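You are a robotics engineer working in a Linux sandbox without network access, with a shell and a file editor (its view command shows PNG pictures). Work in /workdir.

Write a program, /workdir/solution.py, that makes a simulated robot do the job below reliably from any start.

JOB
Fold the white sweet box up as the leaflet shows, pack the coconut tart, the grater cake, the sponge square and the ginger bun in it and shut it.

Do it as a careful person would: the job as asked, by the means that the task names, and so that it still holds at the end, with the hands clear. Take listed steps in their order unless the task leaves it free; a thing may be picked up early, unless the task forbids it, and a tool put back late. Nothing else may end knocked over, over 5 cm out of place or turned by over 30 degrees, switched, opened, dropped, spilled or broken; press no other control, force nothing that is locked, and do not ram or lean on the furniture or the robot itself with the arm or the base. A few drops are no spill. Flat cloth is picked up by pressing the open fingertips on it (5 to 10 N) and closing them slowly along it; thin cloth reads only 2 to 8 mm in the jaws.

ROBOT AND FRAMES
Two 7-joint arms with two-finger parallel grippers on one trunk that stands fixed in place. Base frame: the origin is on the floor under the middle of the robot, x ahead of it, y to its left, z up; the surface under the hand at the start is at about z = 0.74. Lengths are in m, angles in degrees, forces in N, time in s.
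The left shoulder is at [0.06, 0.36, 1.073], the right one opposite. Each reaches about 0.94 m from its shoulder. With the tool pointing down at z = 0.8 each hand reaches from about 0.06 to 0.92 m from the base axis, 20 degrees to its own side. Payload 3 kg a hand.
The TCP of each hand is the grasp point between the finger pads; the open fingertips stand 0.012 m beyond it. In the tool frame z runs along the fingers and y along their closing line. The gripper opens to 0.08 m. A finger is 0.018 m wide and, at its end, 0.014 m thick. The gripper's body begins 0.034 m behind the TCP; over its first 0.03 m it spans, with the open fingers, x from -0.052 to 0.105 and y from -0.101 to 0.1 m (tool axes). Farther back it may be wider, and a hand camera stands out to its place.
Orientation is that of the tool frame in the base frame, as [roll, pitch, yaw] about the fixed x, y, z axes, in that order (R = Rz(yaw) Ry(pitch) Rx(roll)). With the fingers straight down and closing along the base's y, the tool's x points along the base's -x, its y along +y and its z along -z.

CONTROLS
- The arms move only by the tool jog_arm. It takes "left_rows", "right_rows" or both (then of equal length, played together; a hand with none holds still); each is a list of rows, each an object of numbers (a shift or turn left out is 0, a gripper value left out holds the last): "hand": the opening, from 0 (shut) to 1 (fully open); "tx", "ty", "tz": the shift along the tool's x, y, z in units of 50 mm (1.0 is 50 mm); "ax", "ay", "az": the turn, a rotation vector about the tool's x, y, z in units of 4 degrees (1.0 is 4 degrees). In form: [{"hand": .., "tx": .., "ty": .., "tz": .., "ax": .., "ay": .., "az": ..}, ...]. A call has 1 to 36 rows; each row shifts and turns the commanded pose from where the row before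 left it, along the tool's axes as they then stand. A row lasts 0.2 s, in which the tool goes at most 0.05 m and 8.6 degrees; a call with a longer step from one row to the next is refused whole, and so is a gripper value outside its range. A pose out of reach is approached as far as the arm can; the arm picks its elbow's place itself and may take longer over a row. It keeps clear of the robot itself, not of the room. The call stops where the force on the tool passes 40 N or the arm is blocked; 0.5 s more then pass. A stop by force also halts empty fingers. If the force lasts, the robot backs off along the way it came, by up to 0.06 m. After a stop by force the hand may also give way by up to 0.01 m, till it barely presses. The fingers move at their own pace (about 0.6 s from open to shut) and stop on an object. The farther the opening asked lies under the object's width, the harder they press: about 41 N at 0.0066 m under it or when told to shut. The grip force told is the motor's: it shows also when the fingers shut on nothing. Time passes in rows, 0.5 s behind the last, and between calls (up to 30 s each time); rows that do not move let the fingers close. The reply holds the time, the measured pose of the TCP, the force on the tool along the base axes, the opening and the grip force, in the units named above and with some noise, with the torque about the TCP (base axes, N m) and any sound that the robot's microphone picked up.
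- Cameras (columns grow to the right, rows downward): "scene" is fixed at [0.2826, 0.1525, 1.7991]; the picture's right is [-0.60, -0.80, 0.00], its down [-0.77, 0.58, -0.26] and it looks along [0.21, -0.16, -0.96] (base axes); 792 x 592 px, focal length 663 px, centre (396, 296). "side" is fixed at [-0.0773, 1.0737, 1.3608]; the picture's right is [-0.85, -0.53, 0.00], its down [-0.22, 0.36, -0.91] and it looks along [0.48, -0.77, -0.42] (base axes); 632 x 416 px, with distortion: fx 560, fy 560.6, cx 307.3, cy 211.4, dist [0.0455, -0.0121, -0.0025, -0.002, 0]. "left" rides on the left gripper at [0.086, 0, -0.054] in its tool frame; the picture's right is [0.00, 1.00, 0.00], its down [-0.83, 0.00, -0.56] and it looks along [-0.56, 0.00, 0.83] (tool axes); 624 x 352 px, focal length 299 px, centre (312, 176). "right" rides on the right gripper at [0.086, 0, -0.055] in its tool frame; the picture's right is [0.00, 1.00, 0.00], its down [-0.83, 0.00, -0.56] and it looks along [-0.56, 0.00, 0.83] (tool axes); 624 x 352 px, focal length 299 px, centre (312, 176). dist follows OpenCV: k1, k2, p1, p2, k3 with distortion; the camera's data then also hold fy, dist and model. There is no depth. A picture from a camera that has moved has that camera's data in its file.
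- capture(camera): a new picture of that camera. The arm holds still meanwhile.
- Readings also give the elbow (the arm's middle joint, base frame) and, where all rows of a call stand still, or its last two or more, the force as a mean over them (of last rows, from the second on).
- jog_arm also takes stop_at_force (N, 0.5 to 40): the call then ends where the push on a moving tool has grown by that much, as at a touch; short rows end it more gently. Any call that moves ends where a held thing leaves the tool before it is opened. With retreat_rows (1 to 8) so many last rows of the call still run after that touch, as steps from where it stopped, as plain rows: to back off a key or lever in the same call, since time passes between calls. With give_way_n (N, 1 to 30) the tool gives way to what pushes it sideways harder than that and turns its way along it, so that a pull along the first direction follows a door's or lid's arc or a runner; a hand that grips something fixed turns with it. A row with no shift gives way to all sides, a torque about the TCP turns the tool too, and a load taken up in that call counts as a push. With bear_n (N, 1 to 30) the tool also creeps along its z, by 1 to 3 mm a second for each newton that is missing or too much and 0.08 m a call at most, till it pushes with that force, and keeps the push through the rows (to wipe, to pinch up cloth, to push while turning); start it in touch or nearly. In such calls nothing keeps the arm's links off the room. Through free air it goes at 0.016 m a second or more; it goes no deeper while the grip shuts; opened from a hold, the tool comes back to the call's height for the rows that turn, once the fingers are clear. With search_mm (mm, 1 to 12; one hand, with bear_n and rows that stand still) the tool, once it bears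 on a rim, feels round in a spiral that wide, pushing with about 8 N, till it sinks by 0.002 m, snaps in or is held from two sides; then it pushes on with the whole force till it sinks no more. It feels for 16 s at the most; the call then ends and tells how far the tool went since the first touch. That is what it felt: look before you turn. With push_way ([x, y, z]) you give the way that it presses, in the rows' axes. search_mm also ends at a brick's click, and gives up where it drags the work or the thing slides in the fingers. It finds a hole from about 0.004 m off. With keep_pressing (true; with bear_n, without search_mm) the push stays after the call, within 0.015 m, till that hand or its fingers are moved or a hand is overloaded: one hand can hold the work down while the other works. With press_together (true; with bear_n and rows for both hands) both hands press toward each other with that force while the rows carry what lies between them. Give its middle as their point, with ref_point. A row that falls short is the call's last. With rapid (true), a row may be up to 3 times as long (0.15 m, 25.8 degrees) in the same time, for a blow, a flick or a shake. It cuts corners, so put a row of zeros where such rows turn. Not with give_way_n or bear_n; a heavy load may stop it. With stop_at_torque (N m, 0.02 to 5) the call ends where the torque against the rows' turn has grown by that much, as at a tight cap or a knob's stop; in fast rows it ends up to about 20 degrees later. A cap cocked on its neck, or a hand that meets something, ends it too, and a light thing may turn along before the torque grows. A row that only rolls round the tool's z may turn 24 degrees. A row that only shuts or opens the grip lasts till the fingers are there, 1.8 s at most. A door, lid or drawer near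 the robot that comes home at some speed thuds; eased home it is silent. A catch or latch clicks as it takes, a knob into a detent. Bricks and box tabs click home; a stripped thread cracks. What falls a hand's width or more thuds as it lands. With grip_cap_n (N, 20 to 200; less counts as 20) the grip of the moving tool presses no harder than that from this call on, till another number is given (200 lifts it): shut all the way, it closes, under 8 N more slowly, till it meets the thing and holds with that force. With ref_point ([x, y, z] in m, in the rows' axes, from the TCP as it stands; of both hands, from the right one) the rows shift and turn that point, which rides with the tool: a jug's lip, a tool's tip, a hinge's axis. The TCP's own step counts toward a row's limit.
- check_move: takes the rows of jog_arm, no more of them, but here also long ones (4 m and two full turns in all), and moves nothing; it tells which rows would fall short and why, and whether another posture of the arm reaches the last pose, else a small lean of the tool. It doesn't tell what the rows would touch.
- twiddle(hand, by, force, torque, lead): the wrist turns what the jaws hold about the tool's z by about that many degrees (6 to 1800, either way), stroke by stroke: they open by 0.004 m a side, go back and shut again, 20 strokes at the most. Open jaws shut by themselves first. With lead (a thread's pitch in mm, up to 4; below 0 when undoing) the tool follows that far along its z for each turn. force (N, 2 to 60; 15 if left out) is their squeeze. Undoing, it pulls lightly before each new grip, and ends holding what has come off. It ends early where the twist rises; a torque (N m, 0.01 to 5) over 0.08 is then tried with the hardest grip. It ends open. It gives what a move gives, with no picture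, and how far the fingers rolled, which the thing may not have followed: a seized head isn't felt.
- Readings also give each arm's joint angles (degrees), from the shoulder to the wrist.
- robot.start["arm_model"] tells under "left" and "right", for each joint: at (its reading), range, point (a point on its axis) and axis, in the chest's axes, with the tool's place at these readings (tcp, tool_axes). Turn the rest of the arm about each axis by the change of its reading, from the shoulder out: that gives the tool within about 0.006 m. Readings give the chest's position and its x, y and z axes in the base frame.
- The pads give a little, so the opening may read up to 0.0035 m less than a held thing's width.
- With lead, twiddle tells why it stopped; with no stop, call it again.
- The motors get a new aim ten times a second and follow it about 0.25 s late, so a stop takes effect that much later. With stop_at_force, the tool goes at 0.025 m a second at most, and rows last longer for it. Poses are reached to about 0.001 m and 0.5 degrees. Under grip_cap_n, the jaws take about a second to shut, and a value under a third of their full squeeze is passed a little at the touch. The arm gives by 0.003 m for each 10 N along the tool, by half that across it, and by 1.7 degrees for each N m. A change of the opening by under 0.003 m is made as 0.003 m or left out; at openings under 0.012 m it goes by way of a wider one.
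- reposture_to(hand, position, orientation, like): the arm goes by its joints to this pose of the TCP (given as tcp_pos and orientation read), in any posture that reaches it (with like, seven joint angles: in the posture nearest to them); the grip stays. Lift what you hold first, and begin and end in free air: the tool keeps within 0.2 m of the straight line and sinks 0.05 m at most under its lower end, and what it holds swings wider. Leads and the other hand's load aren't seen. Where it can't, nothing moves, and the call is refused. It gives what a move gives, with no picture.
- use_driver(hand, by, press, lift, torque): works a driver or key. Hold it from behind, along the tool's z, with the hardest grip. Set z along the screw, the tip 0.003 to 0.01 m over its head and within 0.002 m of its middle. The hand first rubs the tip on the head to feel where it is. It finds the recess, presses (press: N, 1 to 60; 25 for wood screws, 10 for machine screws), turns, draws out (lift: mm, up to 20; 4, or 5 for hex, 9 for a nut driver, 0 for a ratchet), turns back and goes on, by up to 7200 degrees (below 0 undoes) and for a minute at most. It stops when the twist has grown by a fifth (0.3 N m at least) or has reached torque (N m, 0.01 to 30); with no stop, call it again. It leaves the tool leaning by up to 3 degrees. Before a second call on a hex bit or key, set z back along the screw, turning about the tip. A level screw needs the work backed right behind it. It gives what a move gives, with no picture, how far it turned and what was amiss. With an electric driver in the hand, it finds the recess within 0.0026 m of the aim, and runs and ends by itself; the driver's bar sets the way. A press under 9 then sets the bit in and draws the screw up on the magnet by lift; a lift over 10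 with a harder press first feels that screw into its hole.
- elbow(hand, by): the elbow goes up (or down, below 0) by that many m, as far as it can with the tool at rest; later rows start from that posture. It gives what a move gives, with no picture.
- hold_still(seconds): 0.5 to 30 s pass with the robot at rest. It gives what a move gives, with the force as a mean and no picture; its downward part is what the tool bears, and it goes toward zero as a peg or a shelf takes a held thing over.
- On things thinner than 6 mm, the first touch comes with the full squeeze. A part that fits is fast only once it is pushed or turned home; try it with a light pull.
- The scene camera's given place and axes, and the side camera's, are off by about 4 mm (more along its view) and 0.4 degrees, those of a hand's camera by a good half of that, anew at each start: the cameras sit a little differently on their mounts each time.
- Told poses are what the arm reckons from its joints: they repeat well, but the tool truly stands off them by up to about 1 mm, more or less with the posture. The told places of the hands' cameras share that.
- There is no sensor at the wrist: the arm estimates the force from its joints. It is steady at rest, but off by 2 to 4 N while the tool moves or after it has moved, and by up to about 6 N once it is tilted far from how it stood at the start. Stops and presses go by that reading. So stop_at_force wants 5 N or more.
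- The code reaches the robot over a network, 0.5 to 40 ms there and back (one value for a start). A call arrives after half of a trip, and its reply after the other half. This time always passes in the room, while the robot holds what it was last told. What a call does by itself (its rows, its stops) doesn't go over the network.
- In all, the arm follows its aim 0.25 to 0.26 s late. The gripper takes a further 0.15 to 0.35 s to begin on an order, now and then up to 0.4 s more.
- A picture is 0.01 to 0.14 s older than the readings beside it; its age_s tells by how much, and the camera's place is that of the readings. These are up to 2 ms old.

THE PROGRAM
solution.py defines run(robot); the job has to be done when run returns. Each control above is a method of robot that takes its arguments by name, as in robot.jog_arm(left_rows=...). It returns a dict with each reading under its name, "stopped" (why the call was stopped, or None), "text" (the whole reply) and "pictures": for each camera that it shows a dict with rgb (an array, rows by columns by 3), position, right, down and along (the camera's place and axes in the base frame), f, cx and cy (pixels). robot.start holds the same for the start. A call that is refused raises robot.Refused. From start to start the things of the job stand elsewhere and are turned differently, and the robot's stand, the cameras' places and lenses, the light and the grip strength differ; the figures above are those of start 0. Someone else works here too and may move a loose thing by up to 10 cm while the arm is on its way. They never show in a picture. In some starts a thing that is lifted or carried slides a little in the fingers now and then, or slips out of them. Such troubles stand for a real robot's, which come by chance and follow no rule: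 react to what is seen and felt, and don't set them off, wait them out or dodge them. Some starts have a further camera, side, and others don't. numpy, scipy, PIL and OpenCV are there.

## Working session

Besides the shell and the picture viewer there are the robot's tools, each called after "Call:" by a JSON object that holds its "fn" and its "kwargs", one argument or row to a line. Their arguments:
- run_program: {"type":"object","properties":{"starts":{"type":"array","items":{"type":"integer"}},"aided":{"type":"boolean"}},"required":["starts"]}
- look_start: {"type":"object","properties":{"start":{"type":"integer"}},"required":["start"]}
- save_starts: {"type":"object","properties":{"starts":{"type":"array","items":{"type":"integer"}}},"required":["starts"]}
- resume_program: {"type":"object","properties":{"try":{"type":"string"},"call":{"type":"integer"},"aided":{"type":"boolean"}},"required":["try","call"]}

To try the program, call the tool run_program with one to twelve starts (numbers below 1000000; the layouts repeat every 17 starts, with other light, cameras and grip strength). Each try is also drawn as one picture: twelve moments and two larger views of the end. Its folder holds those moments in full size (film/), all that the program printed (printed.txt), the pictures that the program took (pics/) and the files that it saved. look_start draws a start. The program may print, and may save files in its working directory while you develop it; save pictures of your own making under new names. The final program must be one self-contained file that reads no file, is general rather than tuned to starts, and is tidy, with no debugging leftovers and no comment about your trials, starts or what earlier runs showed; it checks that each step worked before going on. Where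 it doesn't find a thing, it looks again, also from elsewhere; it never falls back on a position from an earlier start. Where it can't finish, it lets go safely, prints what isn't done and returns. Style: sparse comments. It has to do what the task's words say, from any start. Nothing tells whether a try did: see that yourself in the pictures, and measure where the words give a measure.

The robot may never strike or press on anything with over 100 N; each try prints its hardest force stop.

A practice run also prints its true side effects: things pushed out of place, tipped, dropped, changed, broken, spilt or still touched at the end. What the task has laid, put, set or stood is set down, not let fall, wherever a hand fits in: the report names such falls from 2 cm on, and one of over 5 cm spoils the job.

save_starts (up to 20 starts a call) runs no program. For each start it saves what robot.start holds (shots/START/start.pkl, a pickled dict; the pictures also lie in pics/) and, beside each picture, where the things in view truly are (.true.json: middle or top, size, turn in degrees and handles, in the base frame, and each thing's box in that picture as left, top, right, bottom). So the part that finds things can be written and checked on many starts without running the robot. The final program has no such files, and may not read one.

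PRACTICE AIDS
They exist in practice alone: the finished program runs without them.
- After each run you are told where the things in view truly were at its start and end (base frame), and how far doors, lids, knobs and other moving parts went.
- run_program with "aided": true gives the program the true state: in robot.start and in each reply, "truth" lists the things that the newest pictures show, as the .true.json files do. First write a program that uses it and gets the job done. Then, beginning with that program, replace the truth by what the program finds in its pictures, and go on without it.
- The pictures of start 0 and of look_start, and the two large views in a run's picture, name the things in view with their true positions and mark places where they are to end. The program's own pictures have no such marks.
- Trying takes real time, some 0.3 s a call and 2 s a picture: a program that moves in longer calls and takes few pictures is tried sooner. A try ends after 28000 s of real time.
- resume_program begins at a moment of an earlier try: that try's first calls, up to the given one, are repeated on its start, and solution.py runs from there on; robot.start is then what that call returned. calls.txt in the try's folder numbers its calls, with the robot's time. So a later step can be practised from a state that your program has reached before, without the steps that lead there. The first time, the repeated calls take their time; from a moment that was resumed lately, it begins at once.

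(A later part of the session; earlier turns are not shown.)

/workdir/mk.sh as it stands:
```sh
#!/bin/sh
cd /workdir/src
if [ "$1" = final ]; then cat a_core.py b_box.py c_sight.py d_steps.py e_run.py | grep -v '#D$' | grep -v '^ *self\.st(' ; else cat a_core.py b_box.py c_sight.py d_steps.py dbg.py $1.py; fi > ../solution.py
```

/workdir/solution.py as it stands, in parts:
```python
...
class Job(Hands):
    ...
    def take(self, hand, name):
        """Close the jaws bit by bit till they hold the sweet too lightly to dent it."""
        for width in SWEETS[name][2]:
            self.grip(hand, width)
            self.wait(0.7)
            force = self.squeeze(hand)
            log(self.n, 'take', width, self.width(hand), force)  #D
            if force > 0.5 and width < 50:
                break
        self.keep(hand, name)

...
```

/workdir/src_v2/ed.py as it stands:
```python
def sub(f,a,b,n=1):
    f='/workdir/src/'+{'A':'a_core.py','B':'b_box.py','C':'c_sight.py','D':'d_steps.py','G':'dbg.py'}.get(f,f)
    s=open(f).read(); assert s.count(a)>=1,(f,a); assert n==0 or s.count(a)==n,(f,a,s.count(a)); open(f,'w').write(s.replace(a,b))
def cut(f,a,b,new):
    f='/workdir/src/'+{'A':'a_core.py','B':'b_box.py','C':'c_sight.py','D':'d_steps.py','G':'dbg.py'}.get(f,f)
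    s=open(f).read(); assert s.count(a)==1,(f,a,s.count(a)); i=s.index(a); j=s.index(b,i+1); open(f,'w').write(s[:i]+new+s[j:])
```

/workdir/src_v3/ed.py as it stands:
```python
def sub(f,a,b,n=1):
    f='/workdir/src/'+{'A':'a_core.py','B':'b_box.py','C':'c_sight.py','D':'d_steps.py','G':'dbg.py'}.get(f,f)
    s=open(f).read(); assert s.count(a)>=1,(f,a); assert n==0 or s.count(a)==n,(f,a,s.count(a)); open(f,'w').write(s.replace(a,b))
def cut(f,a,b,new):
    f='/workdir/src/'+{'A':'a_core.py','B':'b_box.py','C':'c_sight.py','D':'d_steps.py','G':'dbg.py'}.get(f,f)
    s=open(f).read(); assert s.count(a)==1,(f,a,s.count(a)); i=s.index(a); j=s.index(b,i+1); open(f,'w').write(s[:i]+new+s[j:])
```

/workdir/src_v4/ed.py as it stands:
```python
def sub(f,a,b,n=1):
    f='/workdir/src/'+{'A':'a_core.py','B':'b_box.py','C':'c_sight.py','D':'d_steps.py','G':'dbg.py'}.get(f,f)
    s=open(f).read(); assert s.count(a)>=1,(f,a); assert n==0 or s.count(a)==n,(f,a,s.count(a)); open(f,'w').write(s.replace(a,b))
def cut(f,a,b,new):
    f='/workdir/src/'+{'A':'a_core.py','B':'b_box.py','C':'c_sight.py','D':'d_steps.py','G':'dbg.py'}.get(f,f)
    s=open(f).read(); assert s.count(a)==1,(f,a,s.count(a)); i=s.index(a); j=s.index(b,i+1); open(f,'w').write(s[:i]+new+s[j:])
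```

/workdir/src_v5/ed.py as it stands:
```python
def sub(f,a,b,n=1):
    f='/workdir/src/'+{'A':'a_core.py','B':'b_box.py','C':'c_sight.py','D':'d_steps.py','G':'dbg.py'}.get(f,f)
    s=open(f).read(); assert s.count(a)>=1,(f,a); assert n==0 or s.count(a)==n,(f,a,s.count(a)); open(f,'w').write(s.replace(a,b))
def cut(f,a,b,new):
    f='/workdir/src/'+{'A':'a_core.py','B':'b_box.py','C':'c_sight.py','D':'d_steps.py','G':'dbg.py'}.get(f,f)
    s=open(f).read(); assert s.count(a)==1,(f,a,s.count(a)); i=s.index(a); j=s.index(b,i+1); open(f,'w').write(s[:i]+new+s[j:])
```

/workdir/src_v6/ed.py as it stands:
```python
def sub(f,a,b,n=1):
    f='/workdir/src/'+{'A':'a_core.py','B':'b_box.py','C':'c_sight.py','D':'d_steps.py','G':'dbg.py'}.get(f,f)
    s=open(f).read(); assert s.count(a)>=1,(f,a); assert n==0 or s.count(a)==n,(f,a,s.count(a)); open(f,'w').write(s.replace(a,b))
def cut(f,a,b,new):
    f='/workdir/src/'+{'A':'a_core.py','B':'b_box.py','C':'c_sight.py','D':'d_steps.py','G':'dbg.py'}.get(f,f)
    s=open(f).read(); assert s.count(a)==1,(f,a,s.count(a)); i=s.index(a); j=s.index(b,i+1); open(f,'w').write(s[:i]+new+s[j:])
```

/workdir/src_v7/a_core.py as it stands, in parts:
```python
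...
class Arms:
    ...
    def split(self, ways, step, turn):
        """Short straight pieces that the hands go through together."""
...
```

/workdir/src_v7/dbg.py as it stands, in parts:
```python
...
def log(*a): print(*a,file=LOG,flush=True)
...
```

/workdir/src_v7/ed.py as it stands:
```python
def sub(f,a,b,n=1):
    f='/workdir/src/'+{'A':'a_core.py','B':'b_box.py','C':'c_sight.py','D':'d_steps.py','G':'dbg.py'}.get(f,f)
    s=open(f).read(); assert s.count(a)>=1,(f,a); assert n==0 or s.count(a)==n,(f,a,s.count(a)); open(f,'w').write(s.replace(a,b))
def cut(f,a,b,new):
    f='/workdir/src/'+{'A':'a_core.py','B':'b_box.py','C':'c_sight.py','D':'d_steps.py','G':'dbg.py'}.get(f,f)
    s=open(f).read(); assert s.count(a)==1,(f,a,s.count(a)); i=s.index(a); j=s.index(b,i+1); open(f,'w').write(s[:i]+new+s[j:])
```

```bash
cd /workdir; python - <<'E'
import glob,re,collections
D=collections.defaultdict(list)
for f in sorted(glob.glob('runs/1[5-7][0-9]_start*/log.txt')):
    name=None;seq=[]
    for l in open(f):
        m=re.match(r'\d+ == pack (.*) t=',l)
        if m:name=m.group(1)
        m=re.match(r'(\d+) take (\S+) (\S+) (\S+)',l)
        if m: seq.append((float(m.group(2)),round(float(m.group(3)),1),round(float(m.group(4)),1)))
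        m=re.match(r'(\d+) keep (\S+) (\S+)',l)
        if m:
            if seq: D[name].append([f.split('/')[1],seq,[]]); seq=[]
            if D[name]: D[name][-1][2].append((round(float(m.group(2)),1),round(float(m.group(3)),1)))
for n in ['grater cake','sponge square']:
    print(n,len(D[n]))
    for r in D[n]:
        print(' ',r[0],' '.join('%g:%g/%g'%s for s in r[1]),'|',' '.join('%g/%g'%s for s in r[2]))
E
```

```text
grater cake 76
  152_start60 50:49.5/0.1 43.8:44.5/2.8 | 44.5/3.4 44.5/3.4 44.7/3.7
  152_start68 50:49.8/0.1 43.8:43.8/0.1 40:41.4/3.6 | 41.8/3.6 41.8/4.3 41.8/4.1
  157_start102 50:50.3/0.1 43.8:43.5/0.1 40:38.8/2.4 | 38.8/1.6 38.8/1.7 38.8/1.9
  157_start103 50:49.8/0 43.8:43.8/0 40:41.3/4 | 41.4/4 41.4/4.3 41.4/4.2
  157_start105 50:49.8/0.1 43.8:43.7/0.1 40:41.4/3.4 | 41.4/3.2 41.4/3.9 41.4/3.4
  157_start106 50:50/0 43.8:44/0.3 40:41.4/3.8 | 41.4/4.2 41.4/4 40.4/0.1
  157_start109 50:49.7/0 43.8:43.6/0.1 40:41/3.6 | 40.7/2.7 40.7/3.2 41/4.4
  157_start56 50:49.4/0.1 43.8:43.4/0 40:40.7/3.9 | 40.7/4.4 40.7/4.2 40.4/3.7
  157_start63 50:50.4/0.1 43.8:44/3.7 | 44/3.4 44.2/4.1 44.2/3.9
  160_start108 50:50.2/0.1 43.8:43.8/1.6 | 43.8/1 43.8/2.1 43.8/2.1
  160_start60 50:49.5/0.1 43.8:44.5/3.4 | 44.5/3.4 44.7/4.4 45/4.9
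  160_start63 50:49.6/0.1 43.8:43.7/0.1 40:40.6/3.9 | 40.6/3.8 40.6/4.6 40.6/4.3
  160_start71 50:49.7/0.1 43.8:43.7/0.1 40:41/3.3 | 41/3.9 40.7/3.1 40/1
  162_start103 50:49.8/0 43.8:43.8/0 40:41.4/4.2 | 41.3/3.9 41.2/3.5 41.4/4.5
  162_start105 50:49.8/0 43.8:44.1/0.1 40:40.3/1.1 | 40.3/0.9 41.4/3.4 41.4/4
  162_start106 50:50/0.1 43.8:44/0 40:39.9/1.3 | 41.5/3.2 39.8/0.1
  162_start106 50:49.8/0.1 43.8:43.8/0.1 40:41.7/3.8 | 41.5/4.9 41.1/2.7 41.2/3.6
  162_start60 50:49.5/0 43.8:44.2/2.2 | 44.2/2.2 44.7/4.1 44.5/3.9
  162_start72 50:50/0.1 43.8:44/0.1 40:41/2.3 | 41/2 41/2.3 41.6/3.5
  162_start73 50:49.6/0 43.8:43.6/0 40:40/0.9 | 39.8/1.4 39.8/1.3 39.8/1.2
  162_start74 50:50.3/0 43.8:43.7/1.5 | 43.7/1.6 43.9/2.4 43.9/1.9
  162_start75 50:49.6/0.1 43.8:43.8/0.2 40:40.9/3.5 | 40.6/2.9 41.2/4.7 41.2/4.7
  163_start72 50:50.2/0.1 43.8:43.2/0 40:39.7/1.1 | 39.7/1 39.7/0.8 39.7/0.9
  163_start76 50:50.3/0.1 43.8:45.2/4.3 | 45.2/4.4 45.1/3.8 45.2/4.2
  163_start77 50:49.8/0 43.8:44.7/3.4 | 44.9/4 44.9/4.4 45.1/4.3
  163_start78 50:49.6/0 43.8:43.5/0 40:40.6/4.1 | 40.6/4.4 40.6/4 40.3/2.8
  163_start79 50:50.2/0.1 43.8:44.2/0.1 40:38.6/1.6 | 38.6/1.7 38.7/1.6 38.6/2
  163_start80 50:50/0.1 43.8:43.9/0.1 40:41/4 | 41/3.6 41.2/4.1 41/3.5
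  163_start81 50:49.6/0.1 43.8:44.1/2.5 | 44.1/2.4 44.1/2.3 44.1/2
  163_start82 50:50.4/0.1 43.8:44.3/2 | 44.3/2.7 44.3/3.6 44.3/4.3
  163_start83 50:50.4/0.1 43.8:44.2/2.1 | 43.9/1.7 44.4/3.5 44.6/4.2
  163_start84 50:49.9/0 43.8:43.9/0.1 40:40.9/2.5 | 41.4/3.6 41.5/4.8 41.5/4.7
  163_start85 50:49.8/0.1 43.8:44.1/0.1 40:41/3.8 | 41/3.7 41/4.8 41/4.6
  163_start87 50:49.4/0 43.8:43.9/2.3 | 43.9/2.1 44.5/3.1 44.7/4.5
  164_start77 50:49.6/0.1 43.8:44.7/3.3 | 44.7/3.4 44.7/3.3 44.9/3.7
  164_start78 50:49.6/0.1 43.8:43.5/0 40:40.6/3.5 | 40.6/3.6 40.6/3.6 39.7/1
  164_start80 50:50/0 43.8:44.1/0 40:40.5/1.4 | 40.3/0.9 41.4/4.6 41.4/4.3
  164_start82 50:49.7/0 43.8:43.9/1.5 | 43.9/1.4 44.3/3.8 44.3/2.8
  164_start84 50:49.8/0 43.8:43.8/0.1 40:41.4/4.3 | 41.4/4.2 41.5/5.2 41.5/4.8
  164_start85 50:49.8/0.1 43.8:43.7/0 40:39.9/1.4 | 39.9/1 40.7/3 41/4.4
  164_start86 50:49.8/0 43.8:43.8/0.1 40:41.4/4.2 | 41.4/4.4 41.5/4.5 41.5/4.4
  164_start88 50:50/0 43.8:44/0 40:41.8/4 | 41.8/3.9 41.8/4.1 41.8/4
  168_start88 50:50/0.1 43.8:44.8/1.7 | 44.8/1.8
  168_start88 50:50.3/0.1 43.8:43.7/0 40:39.6/1.6 | 39.6/1.5 39.6/0
  168_start88 50:49.6/0 43.8:43.7/0 40:40.3/1.5 | 40.3/1.6 41.4/4.4 41.8/4.6
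  171_start100 50:50/0 43.8:43.8/1.4 | 44/1.6 45.2/4.3 45.2/4.4
  171_start101 50:49.8/0.1 43.8:43.7/0 40:40.7/3.1 | 40.7/2.6 41.2/4.1 41.2/4.4
  171_start106 50:50.1/0.1 43.8:44.1/0 40:39.5/1 | 39.5/1.2 39.5/1.2 39.5/1.4
  171_start122 50:49.9/0 43.8:44/0 40:39.4/1.4 | 39.4/1.4 39.4/1.5 39.4/1.5
  171_start92 50:49.5/0.1 43.8:43.6/0 40:40.3/2 | 39.9/1.7 40.9/4.2 40.6/4.1
  171_start93 50:49.7/0 43.8:44.8/3.5 | 45.1/3.7 45.1/3.7 45.1/4.3
  171_start96 50:49.7/0.1 43.8:43.7/0.1 40:40.2/1.4 | 40/1.1 40/0.9 40.2/1.3
  171_start98 50:49.6/0.1 43.8:44.1/2.3 | 44.4/2.5 44.7/3.9 44.7/3.6
  174_start10218 50:49.5/0 43.8:43.5/0 40:40/2.4 | 40.3/1.6 40.8/3.4 40.5/3.4
  174_start11720 50:50.3/0 43.8:43.3/0 40:40.4/0.9 | 40.4/1.1 41.3/3.2 41.3/3.4
  174_start12331 50:50.4/0.1 43.8:43.7/0.7 | 43.7/1.1 43.7/1.1 43.7/1.2
  174_start1700 50:49.8/0.1 43.8:43.9/0 40:40.3/1.1 | 40.3/0.9 41.9/4 41.6/3.6
  176_start20009 50:49.7/0.1 43.8:43.7/0 40:40.3/2.3 | 40.3/2.1 40.4/2 41/3.9
  176_start20010 50:49.7/0 43.8:43.7/0 40:40.1/1.5 | 40.1/1.3 40.6/3.7 40.8/3
  176_start20010 50:50.4/0.1 43.8:43.2/0.1 40:40.3/0.5 | 40.3/0.4 41/3 40.1/0.1
  176_start20010 50:51.6/4.7 43.8:45.8/6.4 | 45.8/6.6
  176_start20010 50:49.9/0 43.8:43.9/0 40:40.1/0.7 | 40.1/0.7 39.8/0
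  176_start20010 50:49.9/0 43.8:43.9/0.1 40:40.1/0.3 | 39.8/0.5 39.8/0.1
  176_start20010 50:49.9/0 43.8:44.2/0.6 | 44.2/0.8 43.9/0.1
  176_start20013 50:49.6/0.1 43.8:43.7/0 40:39.8/1 | 39.8/1.1 39.8/1 39.8/0.9
  176_start20014 50:49.5/0.1 43.8:43.6/0.1 40:40.3/2 | 40.3/1.9 40.6/3.5 40.9/4.6
  176_start20015 50:50.2/0.1 43.8:44.6/3.4 | 44.5/3.1 44.6/3.7 44.8/4.3
  176_start20018 50:49.9/0 43.8:44.6/2.4 | 44.6/2.3 44.8/2.4 44.8/2.7
  176_start20020 50:49.5/0 43.8:43.6/0 40:40.6/2.2 | 40.6/2.2 41.3/3.6 41.3/3.4
  176_start20021 50:50.4/0 43.8:43.4/0 40:38.1/1.7 | 38.1/2.1 38.8/3.7 38.8/4.7
  176_start20025 50:49.6/0 43.8:43.8/0.1 40:40/0.8 | 40/1 39.7/0.1
  176_start20025 50:49.6/0 43.8:43.8/1.2 | 43.8/0.6
  176_start20025 50:49.6/0 43.8:44.1/1.7 | 44.1/1.8 44.7/3.8 44.9/4.6
  176_start30023 50:49.7/0 43.8:43.6/0.1 40:40.7/3.2 | 41/3.1 41/4.3 41.4/5
  176_start30028 50:49.6/0.1 43.8:43.8/1.1 | 43.8/1.3 43.8/1 43.8/1
  176_start40002 50:49.6/0.1 43.8:43.5/0 40:40.3/1.6 | 40.3/2.9 40.6/3.6 40.9/4.6
sponge square 69
  152_start60 51:50.5/0.1 44.9:45.2/2.7 | 45/2.8 45.5/3.5 45.2/2.9
  152_start68 51:50.8/0.1 44.9:44.9/0 41.8:42.1/0.7 | 42.1/1 42.3/0.9 42.8/2
  157_start102 51:50.7/0.1 44.9:44.5/0.1 41.8:42.5/3.1 | 42.5/3.1 42.5/3.2 42.5/3.9
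  157_start103 51:51.4/0.1 44.9:45.4/0.1 41.8:42.8/3.8 | 43/3.9 43/4.4 43.1/4.3
  157_start105 51:50.9/0.1 44.9:45.2/0.9 | 45.2/0.8 45.2/0.9 45.2/0.7
  157_start109 51:51.1/0 44.9:45.7/2.4 | 46.1/2.5 45.7/2.1 46.1/3.3
  157_start56 51:50.5/0.1 44.9:44.8/1.1 | 44.8/1.4 45.4/4 45.5/4.4
  157_start63 51:51/0 44.9:45.9/4.4 | 45.6/3.6 45.6/3.3 45.9/4.7
  160_start108 51:50.9/0.1 44.9:45.4/2.1 | 45.4/1.5 46.1/4.3 46.4/4.7
  160_start60 51:51.2/0 44.9:45.7/2.8 | 45.7/3.3 46/4.1 46/3.9
  160_start63 51:51.5/0 44.9:44.8/1.3 | 44.8/1.4 45.1/2.2 45.4/3.5
  160_start71 51:51.5/0.1 44.9:45.9/3.4 | 45.7/3.9 45.5/3.6 45.9/4.3
  162_start103 51:50.6/0.1 44.9:44.6/0 41.8:43/2.8 | 43/3.2 43/4 43.1/4.3
  162_start105 51:51.3/0.1 44.9:46.4/4 | 46.4/4.2 46.4/4.5 46.4/4
  162_start106 51:50.8/0 44.9:44.8/0 41.8:41.2/1.3 | 41.2/1.5 41.2/1.2 41.2/1.1
  162_start60 51:51.2/0.1 44.9:44.2/3.4 | 44.5/3.6 44.2/3.6 44.2/3.4
  162_start72 51:50.5/0.2 44.9:44.6/0 41.8:43.2/3.6 | 43.2/3.2 43.5/3.5 43.5/3.8
  162_start73 51:51.2/0 44.9:44.6/4.2 | 44.2/3.6 44.4/4 44.2/3
  162_start74 51:50.9/0 44.9:45/1 | 45/0.7 46.2/4.2 46.2/4.5
  162_start75 51:50.8/0.1 44.9:45.2/4 | 45.2/3.8 44.9/4 44.4/2.7
  163_start72 51:50.8/0.1 44.9:44.8/0.1 41.8:44/4.5 | 44/4.3 44/4.4 44/4.5
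  163_start76 51:50.8/0.1 44.9:46.1/3.1 | 46.4/3.9 46.3/3.5 46.5/3.9
  163_start77 51:50.6/0.1 44.9:45.8/2.8 | 45.6/3.3 45.8/3.6 46.2/4.9
  163_start78 51:50.5/0 44.9:45.5/3.5 | 45.5/3.6 45.8/4.3 45.2/2
  163_start79 51:50.6/0.1 44.9:44.5/0 41.8:42/0.7 | 42/1.3 42/0.7 42/1.1
  163_start80 51:51.5/0.1 44.9:45.4/3 | 45.4/3.1 45.8/3.9 45.6/3.2
  163_start81 51:50.9/0.1 44.9:45.2/1.1 | 45.1/1.2 45.9/3.7 45.6/2.8
  163_start82 51:50.8/0 44.9:45/0.9 | 45/1.2 45/0.5 45/0.9
  163_start83 51:50.6/0.1 44.9:45.8/4.3 | 45.6/4 45.6/3.6 45.6/4
  163_start84 51:51.2/0.1 44.9:44.7/2.1 | 45.3/3.7 45.4/4.8 45.6/4.7
  163_start85 51:50.9/0 44.9:44.8/0 41.8:40.7/3.8 | 40.7/3.8 40.3/2.8 40.3/1.9
  163_start87 51:51/0 44.9:46/3.9 | 46.3/4.5 46/4.1 45.5/3.3
  164_start77 51:50.8/0 44.9:45.6/2.3 | 45.6/2.3 45.6/2.4 46.2/4
  164_start78 51:50.5/0 44.9:45.2/2.1 | 45.2/2.1 45.5/4.2 45.5/3.6
  164_start80 51:51.1/0 44.9:45.4/1.4 | 45.8/1.8 46.4/4.2 46.4/4.6
  164_start82 51:51.5/0.1 44.9:45.4/3.5 | 45.4/3.5 45.4/3.6 45.4/4.2
  164_start84 51:51.2/0.1 44.9:46/2.1 | 46.5/4.6 46.5/4.7 46.6/4.2
  164_start85 51:50.5/0 44.9:44.5/0 41.8:41.8/1 | 41.8/1 41.8/0.7 41.8/1
  164_start86 51:51/0 44.9:45/0.1 41.8:40.6/1.2 | 40.6/1.3 40.6/1.6 40.6/1.7
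  164_start88 51:50.7/0 44.9:44.8/0 41.8:43.7/3.6 | 42.9/2.7 43.7/3.8 43.7/4.4
  168_start88 51:51.1/0.1 44.9:45.1/0.9 | 45.5/2
  168_start88 51:51.1/0.1 44.9:45.1/0.2 41.8:41.4/1.4 | 41.4/1 41.4/1.3 41.4/1
  171_start100 51:51.2/0 44.9:44.4/1.7 | 43.2/3.8 44.8/0
  171_start100 51:50.8/0.1 44.9:45.4/1.1 | 45.4/1.3 46.2/2.9 46.4/3.9
  171_start101 51:50.7/0.1 44.9:45/0.7 | 45/0.9 45.6/2.3 46.5/4.3
  171_start106 51:50.5/0 44.9:45.9/3 | 46.2/3.6 46.3/3.9 46.1/3.3
  171_start122 51:51.3/0 44.9:45.3/0.8 | 45.5/1.8 45.1/0
  171_start122 51:51/0 44.9:44.9/1.1 | 45.1/0.9
  171_start122 51:50.6/0 44.9:44.7/0.1 41.8:42.7/4.1 | 42.7/4.4 42.5/3.7 42.2/3.4
  171_start92 51:51.2/0.1 44.9:43.9/1.7 | 43.9/1.3 43.9/1.8 43.9/1.8
  171_start93 51:51.1/0 44.9:44.1/1.2 | 44.1/1.2 45.1/3.4 44.4/0
  171_start93 51:50.8/0 44.9:44.8/0.4 41.8:43.4/3.1 | 42.3/3.7 42.3/3.7 42.3/3.7
  171_start96 51:50.5/0.1 44.9:44.6/0.2 41.8:42.1/3 | 42.1/2.4 42.4/3.3 42.4/3.3
  171_start98 51:51.3/0.1 44.9:44.1/3.8 | 44.1/4.1 44.1/3.6 44.1/4.3
  174_start10218 51:51/0 44.9:45/0 41.8:41.8/3.6 | 41.8/3.4 41.8/3.8 41.8/3.6
  174_start11720 51:51.3/0 44.9:45.3/0.1 41.8:41.8/1.4 | 41.8/1.3 43/3.8 42.9/3.2
  174_start12331 51:51.5/0 44.9:45.5/5.6 | 46.3/4.5 46.1/3.3 46.1/4
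  174_start1700 51:50.5/0.1 44.9:44.6/0.1 41.8:42.6/1.8 | 42.6/1.7 43.6/4.6 43.9/4.5
  176_start20009 51:51/0 44.9:45/0.1 41.8:40.9/1.6 | 40.9/1.5 41.6/3.8 41.8/4.3
  176_start20013 51:51/0.1 44.9:45.1/0 41.8:40/1.7 | 40/1.5 40/1.6 40/1.7
  176_start20014 51:50.8/0 44.9:45.2/1.9 | 45.2/1.9 45.2/1.8 45.2/1.8
  176_start20015 51:51.5/0.1 44.9:44.8/1.8 | 45/1.8 45.5/3.1 45.9/4.3
  176_start20018 51:50.6/0.1 44.9:45.1/1.4 | 45/1.2 46.2/4.6 46.1/4
  176_start20020 51:50.8/0.1 44.9:44.9/0.1 41.8:42.2/0.9 | 42.2/1.1 42.9/3 43.2/4.1
  176_start20021 51:50.8/0.1 44.9:45.8/4.4 | 45.8/4.4 45.5/3 45.5/2.9
  176_start20025 51:50.5/0 44.9:44.7/0.1 41.8:41.8/0.9 | 41.8/1.1 42.6/3.6 42.6/4
  176_start30023 51:50.8/0.1 44.9:44.6/0.1 41.8:42.8/3.4 | 42.8/3.7 43.2/4 43.2/4.3
  176_start30028 51:51.4/0 44.9:44/1.3 | 44/1.2 44/1.4 44/0.9
  176_start40002 51:51.3/0 44.9:44.4/0.1 41.8:41.8/0.9 | 41.8/1.2 42.6/4.7 42.6/4
```

```bash
cd /workdir; PYTHONPATH=src python - <<'E'
from ed import *
sub('D','''        """Close the jaws bit by bit till they hold the sweet too lightly to dent it."""
''','''        """Close the jaws bit by bit till they hold the sweet too lightly to dent it; askew, it is met early."""
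''',1)
sub('D','''            if force > 0.5 and width < 50:
''','''            if force > (0.5 if width < 50 else 2.5):
''',1)
E
./res.sh runs/176_start20010 731 4; tail -c 300 solution.py | head -c 100
```

```text
rlIwdc3RvcHBlZCBpbiByb3cgMSAocmlnaHQgaGFuZCmUjEh0aGUgaGVsZCB0aGluZyBsZWZ0IHRoZSB0b29sOyB0aGUgY29tbWF
```

Call:
{"fn": "resume_program", "kwargs": {
  "try": "176_start20010",
  "call": 731,
  "aided": true
}}

```text
start 20010: the program ran to its end; ended at 1386 s after 248 calls; force stops 0; side effects: none; picture: runs/177_start20010/film.png
truly, at the start (base frame, m): white sweet box middle [0.382, 0.224, 0.741], turned -16.0 degrees; coconut tart middle [0.568, -0.017, 0.762], turned -162.0 degrees; white sweet box inside top [0.383, 0.226, 0.743], turned -16.0 degrees; grater cake middle [0.593, -0.095, 0.762], turned -158.0 degrees; sponge square middle [0.619, -0.173, 0.762], turned -167.0 degrees; ginger bun middle [0.644, -0.251, 0.762], turned -162.0 degrees; leaflet middle [0.752, 0.352, 0.873], turned -87.0 degrees; white sweet box right back ear middle [0.514, 0.302, 0.741], turned to 0.0 degrees (shut 90.0, open 0.0); white sweet box right side middle [0.485, 0.195, 0.741], turned to 0.0 degrees (shut 90.0, open 0.0); cooling board middle [0.606, -0.134, 0.746], turned -162.0 degrees; white sweet box right lid wing middle [0.534, 0.41, 0.741], turned to 0.0 degrees (shut 90.0, open 0.0); white sweet box right front ear middle [0.454, 0.087, 0.741], turned to -0.0 degrees (shut 90.0, open 0.0); white sweet box back wall middle [0.412, 0.331, 0.741], turned to -0.0 degrees (shut 90.0, open 0.0); white sweet box lid middle [0.441, 0.433, 0.741], turned to 0.0 degrees (shut 90.0, open 0.0); white sweet box front wall middle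 [0.352, 0.117, 0.741], turned to -0.0 degrees (shut 90.0, open 0.0); white sweet box wall top middle [0.345, 0.09, 0.741], turned to -0.0 degrees (shut 90.0, open 0.0)
truly, at the end (base frame, m): white sweet box middle [0.497, 0.15, 0.741], turned 21.0 degrees; coconut tart middle [0.517, 0.195, 0.753], turned -97.0 degrees; white sweet box inside top [0.497, 0.152, 0.743], turned 21.0 degrees; grater cake middle [0.452, 0.173, 0.753], turned -24.0 degrees; sponge square middle [0.544, 0.131, 0.753], turned -24.0 degrees; ginger bun middle [0.477, 0.106, 0.753], turned -97.0 degrees
truly, parts that move: white sweet box right back ear turns from 90 (shut) to 0 (open) degrees: 0 at the start, -32.2 to 154.8 on the way, 90 at the end; white sweet box right side turns from 90 (shut) to 0 (open) degrees: 0 at the start, 0 to 149.5 on the way, 89.3 at the end; white sweet box right lid wing turns from 90 (shut) to 0 (open) degrees: 0 at the start, 0 to 121.2 on the way, 87.8 at the end; white sweet box right front ear turns from 90 (shut) to 0 (open) degrees: -0 at the start, -31.7 to 111 on the way, 89.6 at the end; white sweet box back wall turns from 90 (shut) to 0 (open) degrees: -0 at the start, -1 to 90.5 on the way, 90.5 at the end; white sweet box lid turns from 90 (shut) to 0 (open) degrees: 0 at the start, -3.2 to 91 on the way, 91 at the end; white sweet box front wall turns from 90 (shut) to 0 (open) degrees: -0 at the start, -0.1 to 90.5 on the way, 89.4 at the end; white sweet box wall top turns from 90 (shut) to 0 (open) degrees: -0 at the start, -0.1 to 100 on the way, 90.1 at the end
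Done.
```

```bash
cd /workdir; grep -n "take\|keep\|seat\|lie\|TROUBLE\|righted\|held" runs/177_start20010/log.txt | cut -c1-200 | head -60; grep -n "TROUBLE" runs/176_start*/log.txt | cut -c1-200
```

```text
10:  lie grater cake [458.1 114.7   3.1  24.9  47.4] 392 [258, 392, 0]
11:747 lie ('grater cake', array([-50.5, -23.8,  26.1]), 47, array([ 2.1,  0.7, -5.9]), 46)
13:755 take 50 51.6 4.433333333333333
14:758 keep 51.6 4.666666666666667
15:760 righted r[-153.  -25.   19.] e[-0.7  0.  -0. ] w51.6/4 WT=90 LF=90 LW=60 LS=89 FL?=100 IW=89 FW=89 RF=90 LID?=20 LB=88 RW?=60 RB=88 BW=43 RS?=89 box[-1.4 -0.   1. ] -0 t0
16:760 held (array([3.5, 0. , 3.5]), 2)
25:  lie grater cake [359.7  76.8   0.   71.9   6.6] 1171 [1171, 0, 0]
26:779 lie ('grater cake', array([-154.9,  -26.1,   12.5]), 7, array([-0.3, -0.2,  2.5]), 0)
32:790 take 50 50.4 0.10000000000000002
33:795 take 43.8 43.4 0.10000000000000002
34:800 take 40 38.9 2.8333333333333335
35:803 keep 38.9 3.033333333333333
36:809 keep 39.4 4.166666666666667
38:813 seat grater cake 18 4 (array([-1.2, -0.4,  8.2]), 0)
39:817 keep 38.9 3.5
40:818 seat grater cake 2 (array([-1.3, -0.2,  9.3]), 0)
50:837 take 51 51.4 0.06666666666666667
51:842 take 44.9 45.400000000000006 0.10000000000000002
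52:847 take 41.8 42.0 0.9666666666666667
53:850 keep 42.0 0.8666666666666666
54:856 keep 43.0 3.733333333333333
56:860 seat sponge square 14 4 (array([ 1.7, -0.5,  6.5]), 0)
57:864 keep 43.0 4.366666666666667
58:865 seat sponge square 1 (array([ 1.9, -0.4,  7. ]), 0)
68:884 take 55 55.0 0.03333333333333333
69:885 jog_arm TEXT [] STOP stopped in row 1 (right hand): the held thing left the tool; the commanded pose is now the measured one
70:890 take 48.6 48.5 0.7999999999999999
71:893 keep 48.5 0.9
72:899 keep 48.5 0.6666666666666666
74:903 seat ginger bun 12 0 (array([ 0.7, -0.2,  4.9]), 0)
75:907 keep 48.5 0.9333333333333332
76:908 seat ginger bun 0 (array([ 0.4, -0.3,  5.2]), 0)
runs/176_start20010/log.txt:243:715 TROUBLE the grater cake is not between the jaws
runs/176_start20010/log.txt:286:819 TROUBLE the grater cake is not between the jaws
runs/176_start20010/log.txt:314:893 TROUBLE the grater cake is not between the jaws
runs/176_start20010/log.txt:341:951 TROUBLE the grater cake is not between the jaws
runs/176_start20025/log.txt:209:585 TROUBLE the grater cake is not between the jaws
```

View /workdir/runs/177_start20010/film.png

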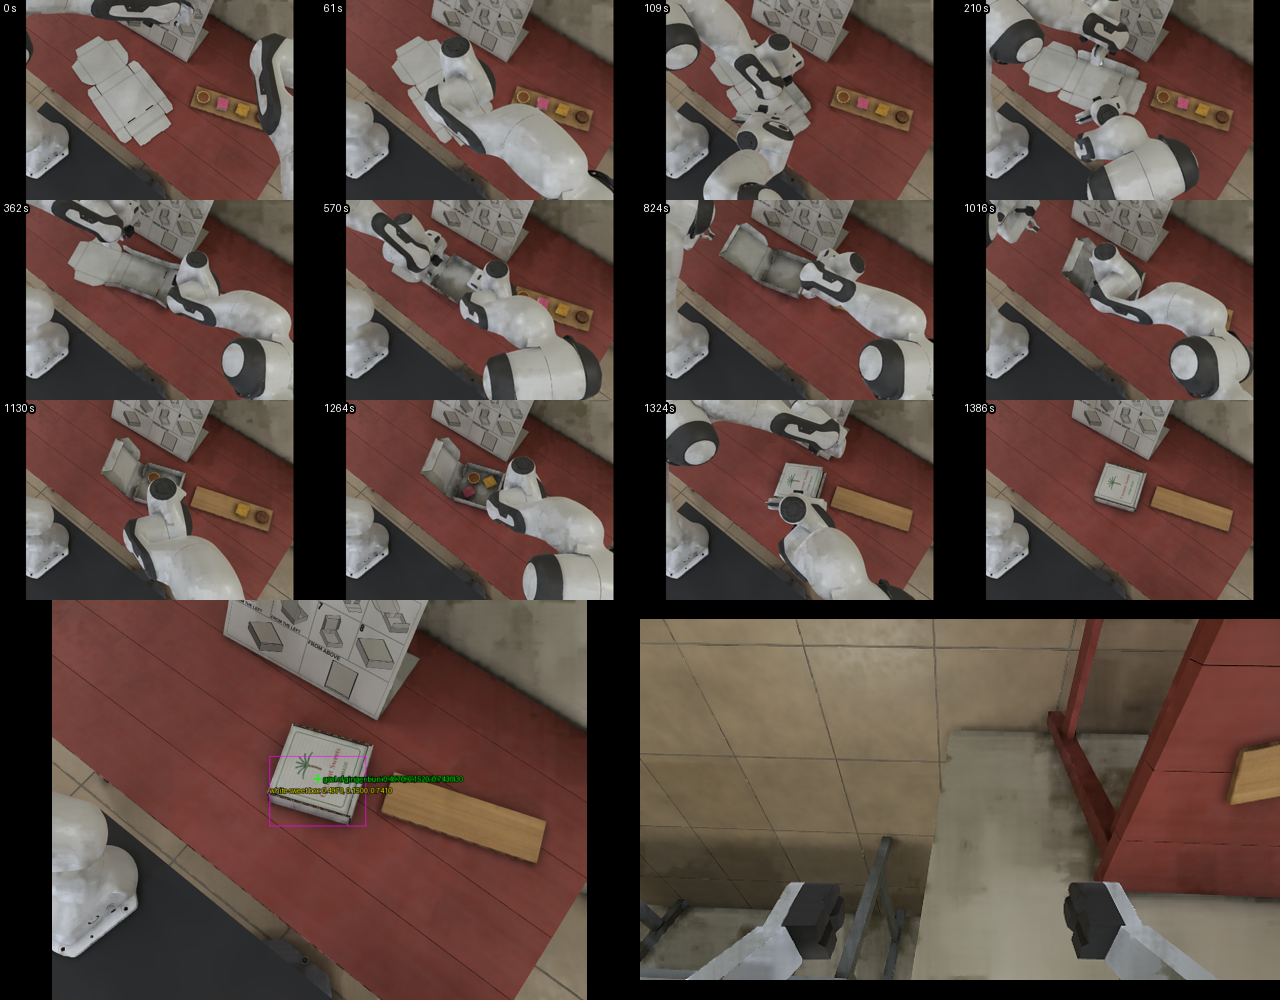

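```bash
cd /workdir; ./mk.sh final; grep -n "log(\|self\.st(\|#D\|PEEK\|truth" solution.py; awk 'length>121' solution.py; python -c "import solution; print('ok')"; python -m pyflakes solution.py 2>/dev/null | head; cp solution.py dev/final_178.py; rm -rf src_v8; cp -r src src_v8; wc -l solution.py
```

```text
564:# log(red / green) and log(green / blue), less those of the table as the same camera sees it
640:        hue = np.log(rgb[..., :2] / rgb[..., 1:])
ok
2258 solution.py
```

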